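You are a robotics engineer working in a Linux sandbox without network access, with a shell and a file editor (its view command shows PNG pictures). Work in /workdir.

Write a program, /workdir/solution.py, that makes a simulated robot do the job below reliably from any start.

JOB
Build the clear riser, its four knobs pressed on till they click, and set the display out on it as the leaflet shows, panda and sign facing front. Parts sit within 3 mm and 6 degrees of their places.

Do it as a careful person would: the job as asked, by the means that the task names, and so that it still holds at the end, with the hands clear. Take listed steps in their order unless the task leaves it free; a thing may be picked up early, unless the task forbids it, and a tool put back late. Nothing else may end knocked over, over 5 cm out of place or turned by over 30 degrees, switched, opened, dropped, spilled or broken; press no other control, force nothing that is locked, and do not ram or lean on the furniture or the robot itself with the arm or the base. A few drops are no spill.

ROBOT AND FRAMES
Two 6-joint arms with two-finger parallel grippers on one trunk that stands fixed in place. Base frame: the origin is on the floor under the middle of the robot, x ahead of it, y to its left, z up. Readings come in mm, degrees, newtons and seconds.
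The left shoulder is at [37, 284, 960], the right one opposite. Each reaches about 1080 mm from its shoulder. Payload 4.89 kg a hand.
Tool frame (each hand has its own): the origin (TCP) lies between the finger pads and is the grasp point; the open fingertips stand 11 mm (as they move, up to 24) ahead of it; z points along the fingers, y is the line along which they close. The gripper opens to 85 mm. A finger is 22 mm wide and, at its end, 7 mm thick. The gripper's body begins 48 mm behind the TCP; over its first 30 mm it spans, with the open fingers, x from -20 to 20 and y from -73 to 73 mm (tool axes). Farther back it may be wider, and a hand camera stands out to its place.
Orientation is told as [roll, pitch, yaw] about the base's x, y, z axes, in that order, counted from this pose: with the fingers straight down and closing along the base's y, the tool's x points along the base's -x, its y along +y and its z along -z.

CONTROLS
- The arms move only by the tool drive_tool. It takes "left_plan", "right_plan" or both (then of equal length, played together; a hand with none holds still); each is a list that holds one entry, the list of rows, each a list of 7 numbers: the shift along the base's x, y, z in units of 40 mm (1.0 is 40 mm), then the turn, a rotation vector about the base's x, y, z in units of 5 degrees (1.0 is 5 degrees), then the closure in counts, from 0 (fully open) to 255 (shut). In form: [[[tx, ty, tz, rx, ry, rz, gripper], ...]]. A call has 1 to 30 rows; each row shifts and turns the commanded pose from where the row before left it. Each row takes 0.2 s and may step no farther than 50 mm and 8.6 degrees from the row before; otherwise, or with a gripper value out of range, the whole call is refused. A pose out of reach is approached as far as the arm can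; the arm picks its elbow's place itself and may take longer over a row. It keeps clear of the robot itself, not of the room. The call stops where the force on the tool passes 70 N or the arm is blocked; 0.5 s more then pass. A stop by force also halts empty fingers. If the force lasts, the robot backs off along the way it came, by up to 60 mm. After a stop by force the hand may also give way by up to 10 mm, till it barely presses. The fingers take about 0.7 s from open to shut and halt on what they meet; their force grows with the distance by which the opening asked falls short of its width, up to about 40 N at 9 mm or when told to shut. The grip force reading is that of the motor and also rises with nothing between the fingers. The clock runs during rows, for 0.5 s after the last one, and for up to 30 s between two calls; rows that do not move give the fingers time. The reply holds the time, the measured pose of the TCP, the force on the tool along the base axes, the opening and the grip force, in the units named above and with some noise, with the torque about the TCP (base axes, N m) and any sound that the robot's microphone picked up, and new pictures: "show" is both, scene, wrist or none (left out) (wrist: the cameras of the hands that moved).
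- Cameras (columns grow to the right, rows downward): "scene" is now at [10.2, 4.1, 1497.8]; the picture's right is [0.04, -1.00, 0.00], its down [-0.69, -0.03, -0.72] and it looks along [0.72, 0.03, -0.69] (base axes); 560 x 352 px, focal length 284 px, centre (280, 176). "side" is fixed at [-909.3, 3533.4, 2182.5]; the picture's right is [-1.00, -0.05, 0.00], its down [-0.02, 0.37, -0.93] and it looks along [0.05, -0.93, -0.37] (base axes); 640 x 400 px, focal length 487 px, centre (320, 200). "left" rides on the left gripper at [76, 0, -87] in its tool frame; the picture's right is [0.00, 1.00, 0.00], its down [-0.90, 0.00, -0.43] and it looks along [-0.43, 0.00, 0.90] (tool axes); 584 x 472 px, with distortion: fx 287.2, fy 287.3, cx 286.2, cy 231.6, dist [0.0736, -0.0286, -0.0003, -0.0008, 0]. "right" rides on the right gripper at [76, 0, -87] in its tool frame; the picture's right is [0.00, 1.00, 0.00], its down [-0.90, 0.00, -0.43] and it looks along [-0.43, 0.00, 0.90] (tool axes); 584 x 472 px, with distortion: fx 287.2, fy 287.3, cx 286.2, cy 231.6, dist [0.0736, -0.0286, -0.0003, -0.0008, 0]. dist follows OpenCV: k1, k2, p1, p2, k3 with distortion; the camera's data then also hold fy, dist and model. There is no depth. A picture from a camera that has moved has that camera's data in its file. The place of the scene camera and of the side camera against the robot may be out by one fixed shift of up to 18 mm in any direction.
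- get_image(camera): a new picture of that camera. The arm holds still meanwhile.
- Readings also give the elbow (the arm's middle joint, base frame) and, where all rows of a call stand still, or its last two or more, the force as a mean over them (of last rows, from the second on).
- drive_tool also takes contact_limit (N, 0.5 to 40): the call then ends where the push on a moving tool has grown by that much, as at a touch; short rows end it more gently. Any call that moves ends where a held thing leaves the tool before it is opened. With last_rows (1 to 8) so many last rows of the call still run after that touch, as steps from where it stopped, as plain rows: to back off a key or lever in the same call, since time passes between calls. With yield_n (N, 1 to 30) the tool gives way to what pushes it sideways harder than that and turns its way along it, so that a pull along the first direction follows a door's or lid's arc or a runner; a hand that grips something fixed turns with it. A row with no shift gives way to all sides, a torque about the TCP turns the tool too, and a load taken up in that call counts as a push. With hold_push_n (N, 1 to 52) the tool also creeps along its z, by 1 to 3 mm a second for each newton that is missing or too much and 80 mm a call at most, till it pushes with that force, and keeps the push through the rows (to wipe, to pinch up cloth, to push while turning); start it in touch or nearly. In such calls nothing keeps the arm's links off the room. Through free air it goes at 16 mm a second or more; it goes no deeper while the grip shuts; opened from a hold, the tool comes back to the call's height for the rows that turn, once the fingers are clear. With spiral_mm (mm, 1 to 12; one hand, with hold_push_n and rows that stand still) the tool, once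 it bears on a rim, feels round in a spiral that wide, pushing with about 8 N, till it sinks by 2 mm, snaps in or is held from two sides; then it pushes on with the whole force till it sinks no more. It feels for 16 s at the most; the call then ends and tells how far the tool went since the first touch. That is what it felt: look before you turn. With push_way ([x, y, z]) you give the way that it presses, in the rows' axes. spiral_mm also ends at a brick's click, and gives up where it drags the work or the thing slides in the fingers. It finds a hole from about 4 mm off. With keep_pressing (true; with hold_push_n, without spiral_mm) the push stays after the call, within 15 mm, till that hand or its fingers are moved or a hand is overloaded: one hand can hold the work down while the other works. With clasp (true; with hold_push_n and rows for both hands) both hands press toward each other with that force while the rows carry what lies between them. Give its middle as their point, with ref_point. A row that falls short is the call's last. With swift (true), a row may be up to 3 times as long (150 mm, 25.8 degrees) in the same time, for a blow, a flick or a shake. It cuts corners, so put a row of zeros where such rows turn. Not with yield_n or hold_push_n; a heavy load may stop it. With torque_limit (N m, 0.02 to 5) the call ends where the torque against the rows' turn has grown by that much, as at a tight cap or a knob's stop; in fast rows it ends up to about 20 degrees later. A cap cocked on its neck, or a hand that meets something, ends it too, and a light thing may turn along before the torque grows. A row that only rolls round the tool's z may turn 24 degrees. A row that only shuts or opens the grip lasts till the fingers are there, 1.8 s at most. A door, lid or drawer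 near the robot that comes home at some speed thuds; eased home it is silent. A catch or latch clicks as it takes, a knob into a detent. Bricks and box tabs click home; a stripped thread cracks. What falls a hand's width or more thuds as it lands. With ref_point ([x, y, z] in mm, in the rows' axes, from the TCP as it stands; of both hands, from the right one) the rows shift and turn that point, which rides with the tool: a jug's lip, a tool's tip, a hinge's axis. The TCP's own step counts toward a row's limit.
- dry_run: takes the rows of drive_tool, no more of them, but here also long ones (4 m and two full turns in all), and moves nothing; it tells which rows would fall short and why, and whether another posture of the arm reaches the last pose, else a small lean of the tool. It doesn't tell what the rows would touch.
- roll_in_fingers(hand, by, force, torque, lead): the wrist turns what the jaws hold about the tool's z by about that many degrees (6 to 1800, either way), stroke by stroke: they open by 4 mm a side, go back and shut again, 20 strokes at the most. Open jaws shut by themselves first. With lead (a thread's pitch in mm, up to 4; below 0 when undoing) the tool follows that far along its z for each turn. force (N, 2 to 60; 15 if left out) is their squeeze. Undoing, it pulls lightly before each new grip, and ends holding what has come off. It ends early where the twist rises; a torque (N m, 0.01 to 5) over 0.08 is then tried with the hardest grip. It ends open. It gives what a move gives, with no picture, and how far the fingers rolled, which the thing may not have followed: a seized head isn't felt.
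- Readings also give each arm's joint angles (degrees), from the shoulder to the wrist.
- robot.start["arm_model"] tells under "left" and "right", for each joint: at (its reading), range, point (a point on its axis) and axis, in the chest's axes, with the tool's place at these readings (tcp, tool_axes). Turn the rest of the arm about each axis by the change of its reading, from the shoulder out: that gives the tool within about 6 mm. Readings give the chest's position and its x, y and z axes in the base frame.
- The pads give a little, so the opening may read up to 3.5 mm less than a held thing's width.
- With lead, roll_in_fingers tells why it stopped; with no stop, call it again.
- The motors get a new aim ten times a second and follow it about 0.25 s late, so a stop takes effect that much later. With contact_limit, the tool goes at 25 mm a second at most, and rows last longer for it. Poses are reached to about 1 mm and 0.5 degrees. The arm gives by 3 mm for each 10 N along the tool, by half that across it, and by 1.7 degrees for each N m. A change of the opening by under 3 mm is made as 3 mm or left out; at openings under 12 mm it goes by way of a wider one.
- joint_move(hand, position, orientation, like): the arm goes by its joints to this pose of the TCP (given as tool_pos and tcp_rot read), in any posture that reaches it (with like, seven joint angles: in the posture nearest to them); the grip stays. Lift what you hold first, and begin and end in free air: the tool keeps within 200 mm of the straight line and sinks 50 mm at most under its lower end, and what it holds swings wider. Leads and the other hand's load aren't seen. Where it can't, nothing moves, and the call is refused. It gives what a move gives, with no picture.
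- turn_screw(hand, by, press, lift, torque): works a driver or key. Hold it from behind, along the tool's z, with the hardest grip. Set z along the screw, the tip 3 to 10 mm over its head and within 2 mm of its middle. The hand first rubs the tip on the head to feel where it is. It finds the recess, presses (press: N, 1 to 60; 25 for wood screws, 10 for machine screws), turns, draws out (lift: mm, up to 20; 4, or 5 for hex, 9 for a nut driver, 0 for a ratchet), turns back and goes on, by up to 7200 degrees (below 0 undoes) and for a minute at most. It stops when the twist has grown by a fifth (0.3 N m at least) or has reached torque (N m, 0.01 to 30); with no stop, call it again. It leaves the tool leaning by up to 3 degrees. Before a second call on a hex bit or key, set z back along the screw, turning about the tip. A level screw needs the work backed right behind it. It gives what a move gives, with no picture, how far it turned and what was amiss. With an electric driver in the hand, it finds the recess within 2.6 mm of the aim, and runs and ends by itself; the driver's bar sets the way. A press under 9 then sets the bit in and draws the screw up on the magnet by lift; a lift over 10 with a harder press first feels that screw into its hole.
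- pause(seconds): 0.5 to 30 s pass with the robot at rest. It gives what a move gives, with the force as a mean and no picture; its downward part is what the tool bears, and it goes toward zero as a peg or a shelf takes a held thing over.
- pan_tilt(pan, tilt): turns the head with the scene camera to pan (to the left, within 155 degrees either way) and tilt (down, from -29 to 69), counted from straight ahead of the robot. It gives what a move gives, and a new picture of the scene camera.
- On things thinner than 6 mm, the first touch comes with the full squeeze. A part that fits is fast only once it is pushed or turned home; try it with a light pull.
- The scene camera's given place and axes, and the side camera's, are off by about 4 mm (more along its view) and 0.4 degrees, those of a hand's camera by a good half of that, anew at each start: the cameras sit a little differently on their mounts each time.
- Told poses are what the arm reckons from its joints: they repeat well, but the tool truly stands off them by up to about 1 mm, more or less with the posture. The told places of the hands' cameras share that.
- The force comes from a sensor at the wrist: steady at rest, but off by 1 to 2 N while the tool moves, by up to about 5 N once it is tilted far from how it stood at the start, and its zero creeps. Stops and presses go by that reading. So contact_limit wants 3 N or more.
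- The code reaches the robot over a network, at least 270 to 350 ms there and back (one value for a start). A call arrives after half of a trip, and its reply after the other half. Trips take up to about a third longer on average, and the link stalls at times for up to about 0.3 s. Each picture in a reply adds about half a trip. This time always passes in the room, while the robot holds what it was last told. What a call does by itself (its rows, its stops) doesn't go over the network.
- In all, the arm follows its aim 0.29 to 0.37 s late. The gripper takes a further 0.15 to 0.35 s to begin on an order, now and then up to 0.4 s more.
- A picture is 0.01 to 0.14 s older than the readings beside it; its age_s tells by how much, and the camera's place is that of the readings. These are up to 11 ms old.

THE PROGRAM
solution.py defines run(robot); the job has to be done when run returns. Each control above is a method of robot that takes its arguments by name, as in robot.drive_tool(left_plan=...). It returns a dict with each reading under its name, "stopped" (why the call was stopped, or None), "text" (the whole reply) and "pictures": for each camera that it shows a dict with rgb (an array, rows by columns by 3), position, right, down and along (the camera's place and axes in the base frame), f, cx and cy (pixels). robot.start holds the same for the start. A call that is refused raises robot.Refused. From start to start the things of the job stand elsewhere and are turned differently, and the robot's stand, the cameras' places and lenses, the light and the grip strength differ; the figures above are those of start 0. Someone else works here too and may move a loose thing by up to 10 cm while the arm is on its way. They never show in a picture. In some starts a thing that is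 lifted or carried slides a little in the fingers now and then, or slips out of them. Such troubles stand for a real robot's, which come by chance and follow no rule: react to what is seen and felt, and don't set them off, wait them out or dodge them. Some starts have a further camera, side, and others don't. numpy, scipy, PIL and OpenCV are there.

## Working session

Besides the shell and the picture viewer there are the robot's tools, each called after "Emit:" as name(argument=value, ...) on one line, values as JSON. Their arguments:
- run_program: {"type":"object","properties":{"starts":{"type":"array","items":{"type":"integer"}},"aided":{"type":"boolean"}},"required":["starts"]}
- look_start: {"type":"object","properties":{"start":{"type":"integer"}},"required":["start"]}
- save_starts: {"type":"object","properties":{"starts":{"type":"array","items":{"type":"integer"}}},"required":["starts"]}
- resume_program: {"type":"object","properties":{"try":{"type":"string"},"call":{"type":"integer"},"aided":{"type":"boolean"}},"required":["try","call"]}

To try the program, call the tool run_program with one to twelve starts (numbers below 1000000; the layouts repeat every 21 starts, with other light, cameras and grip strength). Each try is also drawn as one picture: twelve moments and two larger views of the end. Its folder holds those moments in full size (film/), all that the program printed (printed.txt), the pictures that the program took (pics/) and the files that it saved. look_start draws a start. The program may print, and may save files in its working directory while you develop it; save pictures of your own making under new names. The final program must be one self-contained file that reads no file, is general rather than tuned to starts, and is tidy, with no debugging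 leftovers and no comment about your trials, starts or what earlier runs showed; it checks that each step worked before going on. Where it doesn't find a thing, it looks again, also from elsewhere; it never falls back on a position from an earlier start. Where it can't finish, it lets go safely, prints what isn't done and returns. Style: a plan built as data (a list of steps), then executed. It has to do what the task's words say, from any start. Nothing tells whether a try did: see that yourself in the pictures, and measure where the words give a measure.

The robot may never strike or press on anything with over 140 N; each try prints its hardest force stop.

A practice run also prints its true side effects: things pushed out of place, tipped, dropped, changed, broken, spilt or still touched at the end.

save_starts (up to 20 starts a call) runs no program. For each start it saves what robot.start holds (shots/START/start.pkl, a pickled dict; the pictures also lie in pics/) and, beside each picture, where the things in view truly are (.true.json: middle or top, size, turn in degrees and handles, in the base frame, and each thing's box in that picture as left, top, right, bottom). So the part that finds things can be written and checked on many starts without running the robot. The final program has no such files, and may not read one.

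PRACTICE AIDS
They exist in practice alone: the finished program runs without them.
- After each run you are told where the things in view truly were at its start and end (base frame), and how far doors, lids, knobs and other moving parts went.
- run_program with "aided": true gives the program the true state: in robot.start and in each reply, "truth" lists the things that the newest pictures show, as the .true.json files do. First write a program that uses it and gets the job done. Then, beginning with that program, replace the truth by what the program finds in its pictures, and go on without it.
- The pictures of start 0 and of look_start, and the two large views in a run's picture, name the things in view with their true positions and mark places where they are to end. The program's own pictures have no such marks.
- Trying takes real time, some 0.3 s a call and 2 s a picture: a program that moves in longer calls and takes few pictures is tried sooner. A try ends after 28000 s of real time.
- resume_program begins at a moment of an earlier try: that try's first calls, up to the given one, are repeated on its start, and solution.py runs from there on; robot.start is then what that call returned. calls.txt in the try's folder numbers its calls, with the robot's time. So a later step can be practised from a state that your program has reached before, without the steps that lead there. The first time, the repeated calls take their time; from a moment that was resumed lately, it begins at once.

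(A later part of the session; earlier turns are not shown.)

```bash
cd /workdir && cat runs/040_start86/log.txt | cut -c1-200 | grep -v '^ *[0-9.]* *#' | grep -v ' look p' | head -90
```

```text
1349.4 STEP set the panda on its mark call 1
1366.1   discover panda True lying 315 like 0.57 [ 836.7 -250.   766.7] -91.7 err [ 1.1 -0.5  0.5] yaw -0.7 tilt 99.0/99 3.4s
1390.8   refine panda n 406 share 0.58 change [ 0.   1.2 -6.4] [-13.5   0.7   0.6] err [ 1.3 -0.4 -0.3] yaw -0.5 tilt 100.0/99
1390.8   refine panda n 213 share 0.31 change [-0.6 -0.9 -5.7] [-1.7  0.6  1.5] err [ 0.5 -0.9  2.1] yaw -12.6 tilt 106.6/99
1390.8   refine panda n 239 share 0.34 change [ 0.2  2.3 -4.2] [-6.3 -0.7 -0.4] err [ 1.9 -0.1  4. ] yaw -12.4 tilt 111.1/99
1390.8   refine panda n 226 share 0.32 change [ 0.9  0.5 -2.9] [ 1.1  2.4 -0.6] err [ 1.9 -0.3  4. ] yaw -11.2 tilt 111.0/99
1390.8   refine panda n 350 share 0.50 change [ 0.  -1.5 -8.7] [ 4.1 -0.3  1.3] err [ 1.4 -0.8  0.3] yaw 1.6 tilt 100.0/99
1390.8   refine panda n 379 share 0.55 change [ 0.6 -0.6 -2.9] [5.1 9.1 0.5] err [ 1.4 -0.6 -0. ] yaw 0.1 tilt 100.1/99
1390.8   refine panda n 202 share 0.29 change [-0.8 -0.  -4.4] [-1.7  3.3  0.7] err [ 0.6 -0.2  1.5] yaw 11.0 tilt 90.8/99
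1390.8   refine panda n 376 share 0.54 change [ 0.3  0.3 -1.9] [-10.5   8.2   0.5] err [ 1.3 -0.5 -0.3] yaw 0.9 tilt 99.1/99
1390.8   identify panda True lying 315 [ 837.1 -250.6  766.7] -91.1 err [ 1.5 -0.7  0.5] yaw -0.1 tilt 99.0/99 5.7s
1459.0   refine panda n 307 share 0.45 change [ 0.1  2.2 -6.1] [-8.   2.4 -0.9] err [ 0.4  0.1 -0.1] yaw 5.0 tilt 102.6/101
1459.0   refine panda n 196 share 0.28 change [ 0.  -2.9 -5.7] [-0.5  1.1  3. ] err [-0.1 -1.6  2.1] yaw 9.1 tilt 109.0/101
1459.0   refine panda n 208 share 0.29 change [-0.1 -3.2 -5.5] [ 3.7 -0.1  2.3] err [ 0.1 -1.3  3.6] yaw 9.4 tilt 112.0/101
1459.0   refine panda n 190 share 0.27 change [ 2.3 -2.6 -3. ] [-2.1  2.8  4.9] err [ 1.7 -0.6  3.6] yaw 13.4 tilt 113.6/101
1459.0   refine panda n 257 share 0.38 change [ 0.2 -0.8 -8.7] [5.9 1.3 0.6] err [ 0.4  0.1 -0.5] yaw 7.2 tilt 103.1/101
1459.0   refine panda n 229 share 0.33 change [ 0.8 -0.3 -2.1] [-11.3   6.2   2.6] err [ 0.5 -0.1  1.1] yaw 10.5 tilt 101.6/101
1459.0   refine panda n 246 share 0.36 change [-0.7  2.5 -5.7] [-2.7  4.5 -2.4] err [-0.1  0.3 -0.5] yaw 3.0 tilt 94.0/101
1459.0   refine panda n 300 share 0.45 change [ 0.8  1.4 -0.8] [-4.4 10.6 -0.6] err [0.5 0.2 0. ] yaw 5.1 tilt 102.4/101
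1459.0   identify panda False lying 270 [ 837.2 -249.5  767.1] -79.9 err [ 0.5 -0.5  0.6] yaw 6.1 tilt 101.0/101 4.6s
1480.7   discover panda True lying 45 like 0.47 [ 837.  -249.1  770.2] 116.7 err [-0.   0.7  3.1] yaw -157.3 tilt 101.9/101 0.8s
1502.8   refine panda n 323 share 0.47 change [-0.2  1.8 -6.4] [-7.2  2.2 -0.1] err [ 0.5  0.3 -0.2] yaw 4.9 tilt 102.5/101
1502.8   refine panda n 217 share 0.31 change [ 0.5 -1.6 -6.1] [0.5 1.7 2. ] err [ 0.8 -0.8  1.4] yaw 7.1 tilt 109.6/101
1502.8   refine panda n 209 share 0.30 change [ 1.1 -0.8 -5. ] [-1.   0.5  2.2] err [ 1.6 -0.3  3.2] yaw 8.4 tilt 113.5/101
1502.8   refine panda n 211 share 0.30 change [ 1.7 -3.5 -4.6] [-1.   2.3  5.7] err [ 1.5 -0.8  2.4] yaw 13.0 tilt 112.8/101
1502.8   refine panda n 289 share 0.42 change [-0.1 -1.3 -8.7] [11.2  1.5  0.5] err [ 0.5  0.2 -0.3] yaw 5.9 tilt 102.6/101
1502.8   refine panda n 266 share 0.38 change [ 0.6 -0.6 -2.7] [-5.4  7.6  2.3] err [ 0.6 -0.1  0.2] yaw 8.8 tilt 101.9/101
1502.8   refine panda n 243 share 0.35 change [-0.9  1.8 -5.9] [-2.8  4.3 -1.6] err [ 0.1  0.  -0.6] yaw 2.8 tilt 93.7/101
1502.8   refine panda n 303 share 0.45 change [ 0.2  1.8 -2.8] [-1.4  9.2 -1.2] err [ 0.6  0.4 -0.6] yaw 3.4 tilt 100.7/101
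1502.8   identify panda False lying 270 [ 837.6 -248.9  767.1] -80.9 err [ 0.9 -0.6  0.6] yaw 5.1 tilt 101.0/101 4.6s
1502.8   discover panda True lying 45 like 0.47 [ 836.9 -249.   770.2] 116.8 err [-0.1  0.8  3.1] yaw -157.2 tilt 101.9/101 0.7s
1531.8   refine panda n 287 share 0.41 change [ 0.   2.4 -5.8] [-8.3  2.8 -1. ] err [ 0.3  0.  -0.2] yaw 5.3 tilt 103.1/101
1531.8   refine panda n 230 share 0.33 change [-0.3  0.3 -7.5] [-2.6 -1.1  0.2] err [ 0.4 -0.7  1.4] yaw 6.8 tilt 107.2/101
1531.8   refine panda n 204 share 0.28 change [-0.  -3.1 -6.6] [ 3.5 -0.6  2.3] err [ 0.3 -1.4  2.8] yaw 9.6 tilt 111.5/101
1531.8   refine panda n 192 share 0.27 change [ 0.4 -3.7 -5.2] [0.1 0.7 4.5] err [ 0.3 -1.5  2.9] yaw 12.8 tilt 111.3/101
1531.8   refine panda n 270 share 0.39 change [ 0.2 -0.7 -8.6] [5.3 1.3 0.7] err [ 0.4 -0.1 -0.5] yaw 7.6 tilt 103.3/101
1531.8   refine panda n 266 share 0.38 change [ 0.8  0.1 -2.5] [-2.5  8.5  1.2] err [0.4 0.  0.1] yaw 8.9 tilt 102.6/101
1531.8   refine panda n 260 share 0.38 change [-0.7  3.4 -5.7] [ 2.2  5.7 -3.7] err [-0.   0.3 -0.9] yaw 1.9 tilt 94.5/101
1531.8   refine panda n 302 share 0.44 change [ 0.4  2.5 -2.4] [ 1.2  9.9 -2.8] err [ 0.5  0.1 -0.4] yaw 2.8 tilt 100.8/101
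1531.8   identify panda False lying 270 [ 837.3 -249.9  767.1] -79.6 err [ 0.5 -0.6  0.6] yaw 6.4 tilt 101.0/101 4.2s
1531.8   discover panda True lying 45 like 0.47 [ 836.9 -249.   770.2] 116.8 err [-0.1  0.8  3.1] yaw -157.2 tilt 101.9/101 0.6s
1560.5   refine panda n 294 share 0.43 change [ 0.   1.8 -6.1] [-7.4  2.5  0.1] err [ 0.4  0.3 -0.1] yaw 5.1 tilt 102.8/101
1560.5   refine panda n 251 share 0.35 change [-0.4 -0.1 -7.7] [-1.7  0.1  1.2] err [ 0.2 -0.3  0.5] yaw 6.4 tilt 108.4/101
1560.5   refine panda n 229 share 0.32 change [ 0.9 -2.8 -6.5] [3.8 0.2 2.4] err [ 1.3 -0.9  2.4] yaw 8.5 tilt 112.3/101
1560.5   refine panda n 198 share 0.29 change [-0.6 -0.4 -7.5] [-0.1 -1.3  2.7] err [0.3 0.6 1.9] yaw 9.1 tilt 109.1/101
1560.5   refine panda n 283 share 0.41 change [ 0.1 -1.3 -8.4] [4.1 1.3 2.2] err [ 0.5  0.1 -0.4] yaw 7.8 tilt 103.2/101
1560.5   refine panda n 273 share 0.39 change [ 0.8 -0.7 -2.3] [-7.   7.5  2.9] err [ 0.6 -0.1  0.5] yaw 9.5 tilt 102.0/101
1560.5   refine panda n 224 share 0.33 change [-1.   1.9 -5. ] [-2.2  4.3 -1.6] err [-0.1  0.1  0.4] yaw 2.7 tilt 93.6/101
1560.5   refine panda n 274 share 0.40 change [ 0.5  1.7 -2.4] [-2.3  9.1 -1. ] err [ 0.7  0.2 -0.3] yaw 3.5 tilt 100.7/101
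1560.5   identify panda False lying 270 [ 837.4 -249.   767.1] -80.9 err [ 0.8 -0.7  0.6] yaw 5.1 tilt 101.0/101 4.6s
1592.6   discover panda True lying 0 like 0.66 [ 836.  -248.4  766.9] 127.8 err [-0.2  0.3  3.1] yaw -146.2 tilt 96.9/101 1.5s
1613.8   refine panda n 294 share 0.42 change [ 0.1  2.6 -5.9] [-7.5  2.5 -1.4] err [0.5 0.3 0. ] yaw 5.0 tilt 102.6/101
1613.8   refine panda n 221 share 0.32 change [-0.  -0.5 -6.5] [-0.8  0.6  0.7] err [ 0.2 -0.6  1.5] yaw 7.3 tilt 108.5/101
1613.8   refine panda n 184 share 0.26 change [ 0.4 -2.6 -5.4] [2.2 0.7 2. ] err [ 0.5 -1.2  3. ] yaw 9.5 tilt 113.0/101
1613.8   refine panda n 235 share 0.34 change [-0.8 -1.4 -9.5] [ 2.1 -2.7  1.5] err [ 0.2 -0.4  1. ] yaw 9.0 tilt 107.7/101
1613.8   refine panda n 260 share 0.38 change [ 0.2 -0.6 -8.6] [3.9 1.  0.7] err [ 0.4  0.  -0.3] yaw 7.7 tilt 103.1/101
1613.8   refine panda n 270 share 0.39 change [ 0.8  0.1 -2.2] [-10.4   7.    2.4] err [0.4 0.3 0.5] yaw 11.0 tilt 102.4/101
1613.8   refine panda n 276 share 0.41 change [-0.5  3.9 -6.2] [-0.3  5.4 -3.7] err [ 0.1  1.  -1.4] yaw 2.1 tilt 94.6/101
1613.8   refine panda n 300 share 0.44 change [ 0.7  1.7 -0.6] [-3.4 10.9 -1.1] err [0.5 0.3 0.2] yaw 4.9 tilt 102.5/101
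1613.8   identify panda False lying 270 [ 837.3 -249.7  767.1] -79.5 err [ 0.5 -0.4  0.6] yaw 6.5 tilt 101.0/101 4.7s
1613.8   discover panda True lying 0 like 0.66 [ 836.  -248.4  766.9] 127.8 err [-0.2  0.3  3.1] yaw -146.2 tilt 96.9/101 1.2s
1643.5   refine panda n 296 share 0.43 change [ 0.2  2.3 -6.2] [-7.7  2.4 -1.2] err [ 0.6  0.3 -0.2] yaw 5.1 tilt 102.5/101
1643.5   refine panda n 235 share 0.33 change [ 1.1 -1.1 -4.9] [-0.2  2.   0.6] err [ 1.2 -1.   2.4] yaw 7.1 tilt 109.7/101
1643.5   refine panda n 224 share 0.31 change [ 0.9 -1.9 -5.6] [2.8 0.  1. ] err [ 1.4 -0.8  3.2] yaw 8.4 tilt 112.3/101
1643.5   refine panda n 218 share 0.31 change [ 1.5 -3.4 -5.5] [-0.7  0.9  4.7] err [ 1.4 -0.8  2.3] yaw 13.1 tilt 111.6/101
1643.5   refine panda n 266 share 0.39 change [ 0.2 -0.9 -8.7] [4.4 1.  0.8] err [ 0.5  0.1 -0.4] yaw 7.8 tilt 103.0/101
1643.5   refine panda n 275 share 0.39 change [ 0.9 -0.  -2.8] [-3.8  7.9  1.3] err [0.6 0.3 0. ] yaw 9.1 tilt 102.3/101
1643.5   refine panda n 237 share 0.35 change [-0.5  2.5 -6. ] [-2.9  4.6 -2.4] err [ 0.2  0.6 -0.9] yaw 3.4 tilt 94.1/101
1643.5   refine panda n 298 share 0.44 change [ 0.8  1.5 -0.9] [-4.4 10.7 -0.9] err [ 0.6  0.3 -0.1] yaw 5.2 tilt 102.5/101
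1643.5   identify panda False lying 270 [ 837.4 -249.5  767.1] -79.5 err [ 0.6 -0.2  0.6] yaw 6.5 tilt 101.0/101 5.1s
1643.5   discover panda True lying 0 like 0.66 [ 836.  -248.4  766.9] 127.8 err [-0.2  0.3  3.1] yaw -146.2 tilt 96.9/101 1.2s
1673.6   refine panda n 295 share 0.43 change [-0.   2.1 -6.1] [-8.   2.6 -0.8] err [ 0.4  0.2 -0.2] yaw 5.0 tilt 102.9/101
1673.6   refine panda n 199 share 0.28 change [-0.1 -1.4 -6.6] [-2.3  0.2  1.9] err [ 0.3 -1.   1.5] yaw 8.0 tilt 108.5/101
1673.6   refine panda n 207 share 0.30 change [ 1.  -2.  -4.8] [1.1 0.5 2.4] err [ 1.3 -0.6  3.5] yaw 9.3 tilt 113.1/101
1673.6   refine panda n 185 share 0.26 change [ 0.8 -1.2 -5.3] [-1.3  0.8  3.3] err [1.  0.3 2.6] yaw 11.2 tilt 111.5/101
1673.6   refine panda n 274 share 0.40 change [ 0.  -1.  -8.5] [4.2 1.3 1.1] err [ 0.5  0.1 -0.5] yaw 7.7 tilt 103.3/101
1673.6   refine panda n 265 share 0.38 change [ 0.5  0.1 -4.6] [-11.9   4.2   2.2] err [ 0.7  0.3 -0.1] yaw 9.3 tilt 99.6/101
1673.6   refine panda n 253 share 0.37 change [-1.   3.8 -5.7] [ 1.1  5.5 -3.8] err [-0.   0.9 -0.9] yaw 1.3 tilt 94.5/101
1673.6   refine panda n 302 share 0.44 change [ 0.6  1.3 -0.7] [-3.8 11.  -0.7] err [ 0.5  0.2 -0.1] yaw 4.9 tilt 102.8/101
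1673.6   identify panda False lying 270 [ 837.4 -249.3  767.1] -80.1 err [ 0.7 -0.4  0.6] yaw 5.9 tilt 101.0/101 5.2s
1697.1   discover panda False lying 270 like 0.00 [ 837.4 -249.3  767.1] -80.1 err [ 0.7 -0.4  0.6] yaw 5.9 tilt 101.0/101 0.5s
1715.1   discover panda True lying 315 like 0.70 [ 838.2 -248.4  766.7] -93.3 err [1.8 0.1 1.5] yaw -7.3 tilt 99.0/101 0.6s
1739.1   refine panda n 299 share 0.43 change [ 0.2  2.3 -6.1] [-7.3  2.4 -1. ] err [ 0.5  0.3 -0. ] yaw 5.0 tilt 102.5/101
1739.1   refine panda n 229 share 0.32 change [ 0.8 -0.8 -5.9] [ 2.3  1.7 -0.5] err [ 1.  -1.   1.9] yaw 5.6 tilt 109.0/101
1739.1   refine panda n 210 share 0.29 change [ 0.5 -2.4 -5.6] [3.1 0.3 1.7] err [ 0.6 -1.   3.1] yaw 8.8 tilt 112.5/101
1739.1   refine panda n 216 share 0.31 change [-0.7 -0.8 -9.3] [ 0.8 -2.7  1.6] err [ 0.2 -0.   1. ] yaw 8.8 tilt 107.8/101
1739.1   refine panda n 248 share 0.35 change [ 0.6 -1.  -6.5] [2.9 3.5 1.2] err [ 0.3 -0.1 -0. ] yaw 8.7 tilt 105.7/101
1739.1   refine panda n 270 share 0.38 change [ 1.  -0.1 -2.6] [-4.3  8.   1.7] err [0.5 0.2 0.1] yaw 9.2 tilt 102.3/101
1739.1   refine panda n 195 share 0.27 change [ 0.3  2.6 -5.4] [-1.1  1.7 -3.4] err [ 1.  -0.1  1.8] yaw 1.6 tilt 91.0/101
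1739.1   refine panda n 313 share 0.45 change [ 0.9  1.6 -0.8] [-3.2 10.9 -1. ] err [0.6 0.3 0.1] yaw 4.7 tilt 102.4/101
```

```bash
cd /workdir && cat src/d_space.py src/e_hands.py src/f_scene.py
```

```text
# ------------------------------------------------------------------------ reach and free space

DOWN = frame(rotation=np.diag([-1.0, 1, -1]))


def tool_pose(position, angles):
    return frame(position, Rotation.from_euler("xyz", angles, degrees=True).as_matrix()) @ DOWN


def posture(side, tools):
    """For poses of the left (1) or right (-1) tool: the reach that the arm has to spare,
    the roll of its last joint, and the level direction in which it points."""
    mirror = np.array([1, side, 1])
    x, z = tools[..., :3, 0] * mirror, tools[..., :3, 2] * mirror
    wrist = place_of(tools) * mirror - 242 * z - (60, 420, 960)
    pan = np.arctan2(wrist[..., 1], wrist[..., 0]) + np.arcsin(134 / length(wrist[..., :2]))
    ahead = np.stack([np.cos(pan), np.sin(pan), 0 * pan], -1)
    link = np.cross(z, np.cross(Z, ahead))
    link /= length(link)[..., None]
    spare = 817 - np.sqrt(length(wrist - 100 * link) ** 2 - 134 ** 2)
    roll = np.degrees(np.arctan2(-(x * np.cross(link, z)).sum(-1), -(x * link).sum(-1)))
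    return spare, roll, ahead * mirror


def within_reach(side, tools):
    """The poses, drawn toward the shoulder where the arm would not get there."""
    for _ in range(2):
        spare, _, ahead = posture(side, tools)
        tools = frame(ahead * np.minimum(spare - 4, 0)[..., None]) @ tools
    return tools


def blend(side, start, goal):
    """Closely spaced tool poses from start to goal that turn the way the wrist can."""
    ends = []
    for pose in (start, goal):
        angles = Rotation.from_matrix((pose @ DOWN)[:3, :3]).as_euler("xyz", degrees=True)
        ahead = posture(side, pose)[2]
        pan = np.degrees(np.arctan2(ahead[1], ahead[0]))
        ends.append(np.r_[place_of(pose), angles[:2], pan + wrap(angles[2] - pan)])
    change = ends[1] - ends[0]
    rows = int(np.ceil(max(length(change[:3]) / 24, length(change[3:]) / 7, 1)))
    values = np.linspace(*ends, 4 * rows + 1)
    return tool_pose(values[:, :3], values[:, 3:])


def skin(parts, spacing, margin=0):
    """Points all over the parts; a fourth column holds the margin to be kept around each."""
    dense = np.vstack([part.points for part in parts] + [part.surface(3000)[0] for part in parts])
    points = dense[np.unique((dense / spacing).round(), axis=0, return_index=True)[1]]
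    return np.c_[points, np.full(len(points), margin)]


@cache
def gripper_skin(opening):
    fingers = finger_parts(opening)
    corners = np.vstack([part.points * (across, 1, 1) for part in fingers[:4] for across in (0, 1)])
    return np.vstack([np.pad(corners, ((0, 0), (0, 1))), skin(fingers[:4], 6),
                      skin(fingers[4:] + [PALM], 13, 2), skin(WRIST, 22, 6), skin([FOREARM], 45, 12)])


@cache
def thing_skin(shape):
    return skin(shape.parts, np.clip(shape.radius / 5, 6, 16))


class Relief:
    """The height of the things over each millimetre of the table, widened by even margins."""
    CORNER, SIZE, UNIT = np.array([450, -800]), np.array([850, 1700]), 0.01

    def __init__(self, things):
        self.heights = np.zeros((15, *self.SIZE), np.uint16)
        for part in [part.moved(thing.pose) for thing in things for part in thing.shape.parts
                     if part.role not in ("print", "line")]:
            corners = self.cells(part.points)
            low, high = corners.min(0), corners.max(0) + 1
            inside = np.zeros(high - low, np.uint8)
            cv2.fillConvexPoly(inside, cv2.convexHull(corners - low)[..., ::-1].copy(), 1)
            cells = np.argwhere(inside) + low
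            roofs = part.planes[part.planes[:, 2] > 0.1]
            top = (-((cells + self.CORNER) @ roofs[:, :2].T + roofs[:, 3]) / roofs[:, 2]).min(-1)
            top = (top.clip(max=part.points[:, 2].max()) - TABLE).clip(0, 600) / self.UNIT
            where = (0, *cells.T)
            self.heights[where] = np.maximum(self.heights[where], top.round())
        cross = cv2.getStructuringElement(cv2.MORPH_CROSS, (3, 3))
        for narrow, wide in zip(self.heights, self.heights[1:]):
            wide[:] = cv2.dilate(cv2.dilate(narrow, cross), square(3))

    def cells(self, points):
        return np.clip(points[..., :2] - self.CORNER + 0.5, 0, self.SIZE - 1).astype(np.int32)

    def room(self, points, floor=TABLE):
        """How far the points are, seen from above, from anything that is higher than the floor."""
        free = np.uint8(TABLE + self.UNIT * self.heights[0] <= floor)
        x, y = np.moveaxis(self.cells(points), -1, 0)
        return cv2.distanceTransform(free, cv2.DIST_L2, 3)[x, y]

    def overlap(self, poses, body, margin):
        """How far a body in each of these poses would have to rise to clear everything."""
        widths, rises = (body[:, 3].astype(int) + margin) // 2, []
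        for batch in np.array_split(poses, len(poses) // 100 + 1):
            world = apply(batch, body[:, :3])
            x, y = np.moveaxis(self.cells(world), -1, 0)
            rises.append((TABLE + self.UNIT * self.heights[widths, x, y] - world[..., 2]).max(-1))
        return np.concatenate(rises)

    def crowding(self, poses, body):
        """A cost for the poses that grows as the room around the body shrinks."""
        cost, free = np.full(len(poses), np.inf), np.arange(len(poses))
        for margin, price in ((0, 9), (2, 2), (4, 0.7), (6, 0.25), (10, 0)):
            free = free[self.overlap(poses[free], body, margin) < -0.4]
            cost[free] = price
        return cost

    def route(self, side, start, goal, body, gap):
        """Poses that lead straight up from start and then, `gap` above all things, over goal."""
        poses = blend(side, start, goal)
        poses[:, 2, 3] = min(start[2, 3], goal[2, 3])
        for _ in range(2):
            rise = self.overlap(poses, body, 14) + gap
            rise[-1] = max(rise[-1], goal[2, 3] - poses[-1, 2, 3])
            rise[0] = max(rise[0], start[2, 3] - poses[0, 2, 3])
            apart = abs(np.subtract.outer(*[np.arange(len(poses))] * 2))
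            heights = (poses[:, 2, 3] + rise.clip(min=0) - 8 * (apart - 4).clip(min=0)).max(1)
            poses[:, 2, 3] = heights
            poses = within_reach(side, poses)
        return [poses[0], *poses[::4]]


# -------------------------------------------------------------------------------------- grasps

@dataclass(frozen=True)
class Handle:
    """Two opposite faces of a thing that the fingers can pinch."""
    width: float
    depths: tuple           # heights for the fingers' lowest corner, the best first
    azimuths: tuple = (0,)  # at 0 the fingers close along the thing's y
    at: tuple = (0, 0)
    shifts: tuple = (0,)    # along the faces
    squeeze: float = 12     # by how much the opening asked falls short of the width
    gap: float = 7          # by how much the fingers open to let go
    lean: float = 55        # the most that the tool may lean along the faces
    hover: float = 0        # how far over its seat the thing is let go, where the fingers lack room
    cost: float = 0
    rest: str = "upright"   # how the thing rests in the frame that all this is given in


HANDLES = {
    "plinth": [Handle(36.5, (8.5,), (90, 270), (-20, -60), lean=15),
               Handle(36.5, (8.5,), (90, 270), (-90, -60), lean=15, cost=1),
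               Handle(15, (21.5,), (0, 180), SLOT, (0, -25, 25), cost=8)],
    "deck": [Handle(4, (DECK_TOP + 1.2,), (0, 180), (0, 55.5), lean=25)],
    "post": [Handle(15, (50, 60, 70))],
    "sign": [Handle(4, (18, 30), (0, 180))],
    "knob": [Handle(19.8, (2, 4), squeeze=3)],
    "dish": [Handle(55.6, (1.5, 5), (90,), shifts=(0, -15, 15), squeeze=4),
             Handle(3, (DISH_FLOOR + 2,), (90, 270), (26, 0), (0, -15, 15), gap=5, cost=6),
             Handle(3, (DISH_FLOOR + 2,), (0, 180), (0, 49.3), gap=5, cost=9)],
    "panda": [Handle(49, (10.5,), (30, 210), (2, -3.4), lean=30),       # across a leg and its back
              Handle(49, (10.5,), (150, 330), (-2, -3.4), lean=30), Handle(43, (23, 34), (90, 270))],
    "truffle": [Handle(21.4, (3,), squeeze=2.5), Handle(21.4, (3,), squeeze=2.5, hover=7.5, cost=2),
                Handle(20.8, (10.5,), squeeze=3.5, lean=25, hover=0.3, cost=10)],
    **{f"{colour} tin": [Handle(36.4, (17, 26, 36))] for colour in SOCKETS},
    **{f"{colour} tub": [Handle(46, (44, 48, 60), (0,), shifts=(0, -16, 16), squeeze=6),
                         Handle(57.6, (44, 48, 60), (90,), shifts=(0, -11, 11), squeeze=6)]
       for colour in ("green", "red")},
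}


@cache
def handles(kind, rest):
    """The usual handles of an upright thing; else those across its middle, as it lies."""
    if rest == "upright":
        return HANDLES[kind]
    body = apply(SHAPES[kind].resting(rest), skin(SHAPES[kind].parts, 0.3)[:, :3])
    height = body[:, 2].max()
    depths = (0.5 if height < 10 else 1.2, *[depth for depth in (8, 20) if depth < height / 2 - 4])
    found = []
    for azimuths, (along, across) in {(0, 180): body.T[:2], (90, 270): body.T[1::-1]}.items():
        width, slack = np.ptp(across[abs(along) < 11]), max(np.ptp(along) / 2 - 40, 2)
        if width < OPEN - 4:
            found.append(Handle(width, depths, azimuths, shifts=(0, -slack, slack), rest=rest,
                                squeeze=HANDLES[kind][0].squeeze + 1))
    return found


@cache
def top_of(kind, rest):
    """Where the shut fingertips can bear on the middle of a thing."""
    body = apply(SHAPES[kind].resting(rest), skin(SHAPES[kind].parts, 1)[:, :3])
    height = body[length(body[:, :2]) < 8, 2].max()
    azimuths = (0,) if rest == "upright" else tuple(range(0, 360, 45))
    return Handle(0, (height,), azimuths, shifts=(0, 5), rest=rest)


@cache
def grasps(shape, handle):
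    """Tool poses in the thing's frame, one row for each turn after which the thing looks the
    same again, and a cost for each column."""
    leans = np.arange(-handle.lean, handle.lean + 1, 5)
    azimuth, depth, shift, lean, centred = grid(handle.azimuths, handle.depths, handle.shifts,
                                                leans, (0, 1))
    corner = -11 * np.clip(lean / 35, -1, 1) * (1 - centred)
    height = depth + (11 - abs(corner)) * abs(np.sin(np.radians(lean)))
    poses = (inverse(shape.resting(handle.rest)) @ level(*handle.at, height, azimuth)
             @ level(shift, 0, 0) @ about(Y, lean) @ DOWN
             @ level(-corner, 0, -fingertip(handle.width)))
    rank = (depth[:, None] == handle.depths).argmax(1)
    cost = handle.cost + 1.5 * rank + 2 * (shift != 0) + 3 * centred
    keep = (centred == 0) | (abs(lean) >= 35)
    knuckles = skin(finger_parts(handle.width - 3)[4:] + [PALM], 5)[:, :3]
    keep[keep] = [not any(solid.contains(apply(pose, knuckles)).any() for solid in shape.solids)
                  for pose in poses[keep]]
    return about(Z, np.arange(0, 360, shape.repeat))[:, None] @ poses[keep], cost[keep]


def effort(side, tools, relief, opening):
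    """A cost for working at each of the tool poses, infinite where the arm cannot."""
    spare, roll, _ = posture(side, raised(tools, 20))
    lean = tilt_of(tools @ DOWN)
    cost = (lean / 22) ** 2 + (roll / 125) ** 4 + ((25 - spare).clip(min=0) / 10) ** 2
    cost += 1.5 * (-tools[..., 2, 0]).clip(min=0) + 30 * tools[..., 2, 1] ** 2
    possible = (spare > 3) & (abs(roll) < 169) & (lean < 58) & (abs(tools[..., 2, 1]) < 0.3)
    cost[possible] += relief.crowding(tools[possible], gripper_skin(round(opening)))
    return np.where(possible, cost, np.inf), roll


@dataclass
class Move:
    """A way to take a thing and to bring it to a goal."""
    cost: float
    side: int
    handle: Handle
    opening: float
    grasp: np.ndarray       # the tool's pose in the thing's frame
    spin: np.ndarray        # which of the goal's equal turns the thing ends in


def choose_move(thing, goal, before, after, choices):
    """The cheapest move, given the relief when it is taken and when it is let go; or None.
    For a thing that the fingers keep missing, the choice is varied."""
    moves = []
    for side, handle in product((1, -1), choices):
        poses, cost = grasps(thing.shape, handle)
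        cost = cost + np.random.default_rng(thing.misses).random(len(cost)) * (thing.misses > 1) * 4
        leave, last_roll = effort(side, raised(goal, handle.hover) @ poses, after,
                                  min(handle.width + handle.gap, OPEN))
        if np.isinf(leave).all():
            continue
        useful = np.isfinite(leave).any(0)
        poses, cost, leave, last_roll = (a[..., useful, :, :] if a.ndim > 2 else a[..., useful]
                                         for a in (poses, cost, leave, last_roll))
        for gap, price in ((15, 0), (handle.gap, 3)):
            opening = min(handle.width + gap, OPEN)
            take, first_roll = effort(side, thing.pose @ poses, before, opening)
            total = take[:, None] + leave + abs(first_roll[:, None] - last_roll) / 150 + cost
            first, last, column = np.unravel_index(total.argmin(), total.shape)
            moves.append(Move(total.min() + price, side, handle, opening, poses[first, column],
                              poses[last, column] @ inverse(poses[first, column])))
            if total.min() < 6:
                break
    return min((move for move in moves if np.isfinite(move.cost)), key=lambda move: move.cost,
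               default=None)


def grasp_cost(thing, relief):
    """How awkward it is to take the thing where it is; infinite if it cannot be taken."""
    move = choose_move(thing, thing.pose, relief, relief, handles(thing.kind, thing.rest))
    return move.cost if move else np.inf

# --------------------------------------------------------------------------------------- hands

class Hand:
    """One arm with its gripper and its camera."""

    def __init__(self, robot, name, side):
        self.robot, self.name, self.side = robot, name, side
        self.lens, self.asked, self.clicked = Lens(), OPEN, False
        self.held, self.grasp, self.handle, self.tries = None, None, None, 0
        self.note(robot.start)

    def note(self, reply):
        self.tool = tool_pose(reply[f"{self.name}_tool_pos"], reply[f"{self.name}_tcp_rot"])
        self.opening = reply[f"{self.name}_grip_width"]
        self.force = np.array(reply[f"{self.name}_contact_force"])
        self.clicked |= "snap" in reply["text"] or "click" in reply["text"]
        if self.held:
            self.held.pose = self.tool @ inverse(self.grasp)

    def play(self, rows, **options):
        """Play rows of six numbers; returns why the robot stopped short, or None."""
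        counts = int(np.clip(round((OPEN - self.asked) / 0.335), 0, 255))
        for first in range(0, len(rows), 30):
            plan = [[[*map(float, row), counts] for row in rows[first:first + 30]]]
            reply = self.robot.drive_tool(**{f"{self.name}_plan": plan}, **options)
            self.note(reply)
            empty = self.opening < self.asked + 1.3 or "left the tool" in (reply["stopped"] or "")
            if self.held and empty:
                thing, self.held = self.held, None
                thing.lost = True
                raise Setback(f"the {thing.kind} slipped out of the fingers")
            if reply["stopped"]:
                return reply["stopped"]
        return None

    def rows(self, poses, strides):
        """The rows that lead through the poses, each leg in strides of at most so many mm."""
        rows, last = [], self.tool
        for pose, stride in zip(poses, np.broadcast_to(strides, len(poses))):
            shift = place_of(pose) - place_of(last)
            turn = Rotation.from_matrix(pose[:3, :3] @ last[:3, :3].T).as_rotvec(degrees=True)
            count = int(np.ceil(max(length(shift) / stride, length(turn) / min(8, stride), 1)))
            rows += [np.r_[shift / 40, turn / 5] / count] * count
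            last = pose
        return rows

    def go(self, poses, stride=30):
        """Move through free air."""
        stopped = self.play(self.rows(poses, stride) + [np.zeros(6)])
        if stopped or length(place_of(self.tool) - place_of(poses[-1])) > 12:
            raise Setback(f"the {self.name} arm did not get through ({stopped or 'it fell short'})")

    def lower(self, goal, gently=0, limit=4):
        """Go down to the goal, the last `gently` mm slowly, or till the tool meets something.
        Returns how far above the goal it then stands."""
        height = self.tool[2, 3] - goal[2, 3]
        self.go([within_reach(self.side, raised(goal, height))])
        beyond = 2 if self.held and not self.handle.hover else 0
        legs = [raised(goal, min(height, gently)), raised(goal, -beyond)]
        self.play(self.rows(legs, (5, 1.5)), contact_limit=limit)
        return self.tool[2, 3] - goal[2, 3]

    def slack(self):
        """How far the held thing could slide down before it left the fingers."""
        tips = apply(self.tool, [fingertip(self.opening) * Z])
        return apply(self.held.pose, self.held.shape.points)[:, 2].max() - tips[0, 2]

    def rise(self, height):
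        self.go([raised(self.tool, height)])

    def press(self, force, seconds=1.0):
        """Push straight down with this force, then ease off. Returns the force that was reached."""
        self.play([np.zeros(6)] * round(seconds / 0.2), hold_push_n=force, push_way=[0, 0, -1])
        reached = self.force[2]
        for _ in range(3):
            if self.force[2] > 5:
                self.rise(0.25 * (self.force[2] - 2))
        return reached

    def drag(self, shift):
        """Draw what is under the fingertips along with a light press, and lift them off it."""
        self.play(self.rows([frame(shift) @ self.tool], 2), hold_push_n=5, push_way=[0, 0, -1])
        self.rise(30)

    def move_fingers(self, opening):
        self.asked = float(np.clip(opening, 0, OPEN))
        self.play([np.zeros(6)] * 4)

    def look(self):
        picture = self.robot.get_image(camera=self.name)["pictures"][self.name]
        return View(picture, self.lens, self.tool, self.opening)


def vantage(point, distance, angles):
    """The tool pose at these angles from which the hand's camera looks at the point."""
    return tool_pose(point, angles) @ frame(np.array([0.43, 0, -0.9]) * distance - (76, 0, -87))

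# ----------------------------------------------------------------------------- what stands where

INVENTORY = ["plinth", "rack", "leaflet", "red tub", "green tub", "yellow tin", "orange tin",
             "blue tin", "sign in holder", "panda", "dish", *["truffle"] * 3, *["knob"] * 4, "deck"]
FLOORS = {"plinth": PLINTH_TOP, "rack": RACK_TOP, "deck": DECK_TOP, "dish": DISH_FLOOR}


class Scene:
    """What is known of the table and the things on it."""

    def __init__(self):
        self.sides, self.things = None, []

    def all(self, kind):
        return [thing for thing in self.things if thing.kind == kind]

    def one(self, kind):
        return self.all(kind)[0]

    def riders(self, base):
        """The thing itself and, after it, everything that stands on it."""
        return [base] + [thing for thing in self.things
                         if thing is not base and thing.rides_on(base)]

    def without(self, *things):
        return [thing for thing in self.things if thing not in things and not thing.lost]

    def inland(self, points):
        """How far the points lie inside the table's edges."""
        return -(points[..., :2] @ self.sides[:, :2].T + self.sides[:, 2]).max(-1)

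    def sharpen(self, thing, views, reaches=(5, 3, 2, 2)):
        """Refine the pose of a resting thing by its edges, and by those of the parts set in it."""
        group = [rider for rider in self.riders(thing) if rider is thing or rider.rim]
        turn = 10 if thing.shows_yaw and not (thing.measured and len(views) == 1) else 0
        return refine(group, views, self.without(*group), [4, 4, 0, 0, 0, turn], reaches)

    def confirm(self, thing, views):
        """Whether the views show the thing about where it should be; if so, update its pose."""
        matcher = Matcher(thing, views, self.without(thing), thing.rest)
        expected, fits = thing.pose, []
        starts = [expected]
        if not thing.measured:
            spot = matcher.climb(expected @ inverse(matcher.rest), 3, 4 * thing.shows_yaw)
            starts.append(spot @ matcher.rest)
        for thing.pose in starts:
            fits.append((*self.sharpen(thing, views), thing.pose))
        count, share, pose = max(fits, key=lambda fit: fit[0])
        likeness = matcher.likeness(pose @ inverse(matcher.rest))
        there = count >= 10 and (share > 0.5 or share > 0.3 and (likeness > 0.55 or count > 100))
        if thing.measured and len(views) == 1:
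            # One picture only touches up a measured pose: the more it shows, the more it counts.
            shift = place_of(pose) - place_of(expected)
            there = there and (length(shift) < 2.5 or count > 150)
            pose = frame(shift * count / (count + 60)) @ expected
        thing.pose = pose if there else expected
        return there

    def ground(self, thing, step):
        """A grid of the spots on which the thing could lie, and what is under each."""
        spots = table_grid(step)
        under = np.full(spots.shape[:2], None)
        for base in self.without(*self.riders(thing)):
            if base.kind in FLOORS and base.shape.radius > thing.shape.radius:
                top = base.pose[2, 3] + FLOORS[base.kind]
                local = apply(inverse(base.pose), spots)
                over = (abs(local[..., :2]) < base.shape.points.max(0)[:2]).all(-1)
                over &= spots[..., 2] < top
                spots[over, 2], under[over] = top, base
        return spots, under

    def matches(self, thing, views, rests, near, within, skip=()):
        """For each way of resting, the seat that suits the thing's colours best: within a
        distance of a point, but not around the points to skip. The likeliest comes first."""
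        step = 5 if thing.kind in ("deck", "post") else float(np.clip(thing.shape.radius / 5, 4, 16))
        spots, under = self.ground(thing, step)
        allowed = (self.inland(spots) > 8) & (length(spots[..., :2] - near[:2]) < within)
        for point in skip:
            allowed &= length(spots[..., :2] - point[:2]) > (45 if thing.kind == "post" else 15)
        found = []
        for rest in rests:
            matcher = Matcher(thing, views, self.without(*self.riders(thing)), rest)
            spot = matcher.search(spots, allowed, step)
            if spot is None or self.inland(place_of(spot)) < 0 or matcher.likeness(spot, 0.1) < 0.42:
                continue
            base, pose = under.flat[length(spots - place_of(spot)).argmin()], spot @ matcher.rest
            found.append((matcher.score(spot), Seat(base, inverse(base.pose) @ pose if base else pose)))
        return [seat for _, seat in sorted(found, key=lambda entry: -entry[0])]

    def discover(self, thing, views, rests=("upright",), near=Z, within=np.inf, skip=()):
        """Search the views for the thing; tells whether it was found."""
        seats = self.matches(thing, views, rests, near, within, skip)
        if seats:
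            seats[0].receive(thing)
            self.sharpen(thing, views)
        if seats and thing.kind == "leaflet":       # its drawings make the colours a rough guide
            starts = thing.pose @ level(*grid(0, (-15, 0, 15), 0, range(-12, 13, 6)))
            best_fit(thing, starts, views, self.without(thing), 0.3, (15, 15, 0, 0, 0, 10))
        return bool(seats)

    def identify(self, thing, views):
        """Settle how a thing rests: of all the ways that its colours allow, it is the one whose
        outlines meet the most edges in close views. Tells whether they meet enough."""
        def turns(vectors):
            return [nudged(frame(), [0, 0, 0, *turn], thing.centre) @ thing.pose for turn in vectors]

        def rate(weight):
            counts, shares = np.transpose([self.recount(thing, view) for view in views])
            fits.append((weight * counts @ shares, counts @ shares / max(counts.sum(), 1), thing.seat))

        if thing.kind == "post":
            return read_post(thing, views, [other for other in self.without(thing)
                                            if other.kind != "leaflet"])
        fits, radius = [], thing.shape.radius
        for seat in self.matches(thing, views, thing.shape.rests, thing.centre, radius + 10):
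            seat.receive(thing)
            matcher = Matcher(thing, views, self.without(thing), thing.rest)
            yaws = np.arange(0, 360, (30 if radius < 20 else 180) if thing.lies else 360)
            for thing.pose in turns(np.outer(yaws, Z)):
                if radius < 20:     # its outline is much the same any way up, so its colour counts
                    spot = matcher.climb(thing.pose @ inverse(matcher.rest), 3, 0)
                    thing.pose = spot @ matcher.rest
                    self.sharpen(thing, views, (5, 3, 2))
                    rate(matcher.coverage(thing.pose @ inverse(matcher.rest)) ** 6)
                else:
                    self.sharpen(thing, views, (8, 5, 3))
                    rate(1)
        if not fits:
            return False
        _, share, seat = max(fits, key=lambda fit: fit[0])
        seat.receive(thing)
        if thing.kind in PORTABLE and radius > 30 and (thing.lies or share < 0.5):
            # One side of it may be propped up on something.
            tilted = np.array(turns(12 * about(Z, np.arange(0, 360, 45))[:, :3, 0]))
            best_fit(thing, raised(tilted, radius / 6), views, self.without(thing))
            rate(0.85)
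        _, share, seat = max(fits, key=lambda fit: fit[0])
        seat.receive(thing)
        if thing.kind == "sign":
            read_sign(thing, views[0])
        return share > 0.45

    def stuck(self, thing, views):
        """Whether the views show the thing aslant in the mouth of its hole; if so, update its pose."""
        seat = thing.pose
        tilt, azimuth = grid(range(8, 25, 4), range(0, 360, 15))
        starts = raised(seat, thing.rim - 4) @ turned(tilt[:, None] * about(Z, azimuth)[:, :3, 0])
        fitted = best_fit(thing, starts, views, self.without(thing), 0.6)
        return fitted and length(place_of(thing.pose) - place_of(seat)) < thing.rim + 5

    def recount(self, thing, view):
        """How many outline points of the thing meet edges, and what share, after a small shift."""
        pose, group = thing.pose, self.riders(thing)
        result = refine(group, [view], self.without(*group), [1.5, 1.5, 0, 0, 0, 0], (4, 2))
        thing.pose = pose
        return result

    def free_spots(self, thing, near, reserved=()):
        """Well spread spots on the table with room for the thing, the nearest first."""
        spots = table_grid(10).reshape(-1, 3)
        room = Relief(self.without(thing) + list(reserved)).room(spots) - thing.shape.radius
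        tools = frame(spots + 70 * Z) @ DOWN
        reached = np.maximum(posture(1, tools)[0], posture(-1, tools)[0]) > 15
        cost = length(spots[:, :2] - near[:2]) - 4 * room.clip(max=60)
        cost[(room < 16) | (self.inland(spots) < 55) | ~reached] = np.inf
        while np.isfinite(cost).any():
            spot = spots[cost.argmin()]
            yield spot
            cost[length(spots - spot) < 70] = np.inf

    def way_out(self, thing):
        """The direction in which the thing soonest gets to where it can be taken; or None."""
        relief, ways = Relief(self.without(thing)), []
        body = apply(thing.pose, thing_skin(thing.shape)[:, :3])
        for way, far in product(about(Z, np.arange(0, 360, 20))[:, :3, 0], (15, 40, 80)):
            path = body + np.linspace(5, far, 6)[:, None, None] * way
            blocked = np.mean(relief.room(path, body[:, 2].min() + 3) == 0)
            there = Thing(thing.kind, frame(far * way) @ thing.pose)
            if blocked < 0.04 and self.inland(there.centre) > 30:
                ways.append((grasp_cost(there, relief) + far / 5 + 300 * blocked, way))
        cost, way = min(ways, key=lambda entry: entry[0], default=(np.inf, None))
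        return way if np.isfinite(cost) else None

    def in_the_way(self, thing, paths, margin):
        """For each path of a sliding thing, which of the other things it comes too near."""
        others = self.without(*self.riders(thing))
        limit = thing.shape.points.max(0)[:2] + margin
        hits = []
        for other in others:
            points = apply(other.pose, thing_skin(other.shape)[:, :3])
            points = points[points[:, 2] < TABLE + 70] * (1, 1, 0)
            edge = trace(points[ConvexHull(points[:, :2]).vertices], 12)
            hits.append((abs(apply(inverse(paths), edge)[..., :2]) < limit).all(-1).any((-1, -2)))
        return others, np.transpose(hits)
```

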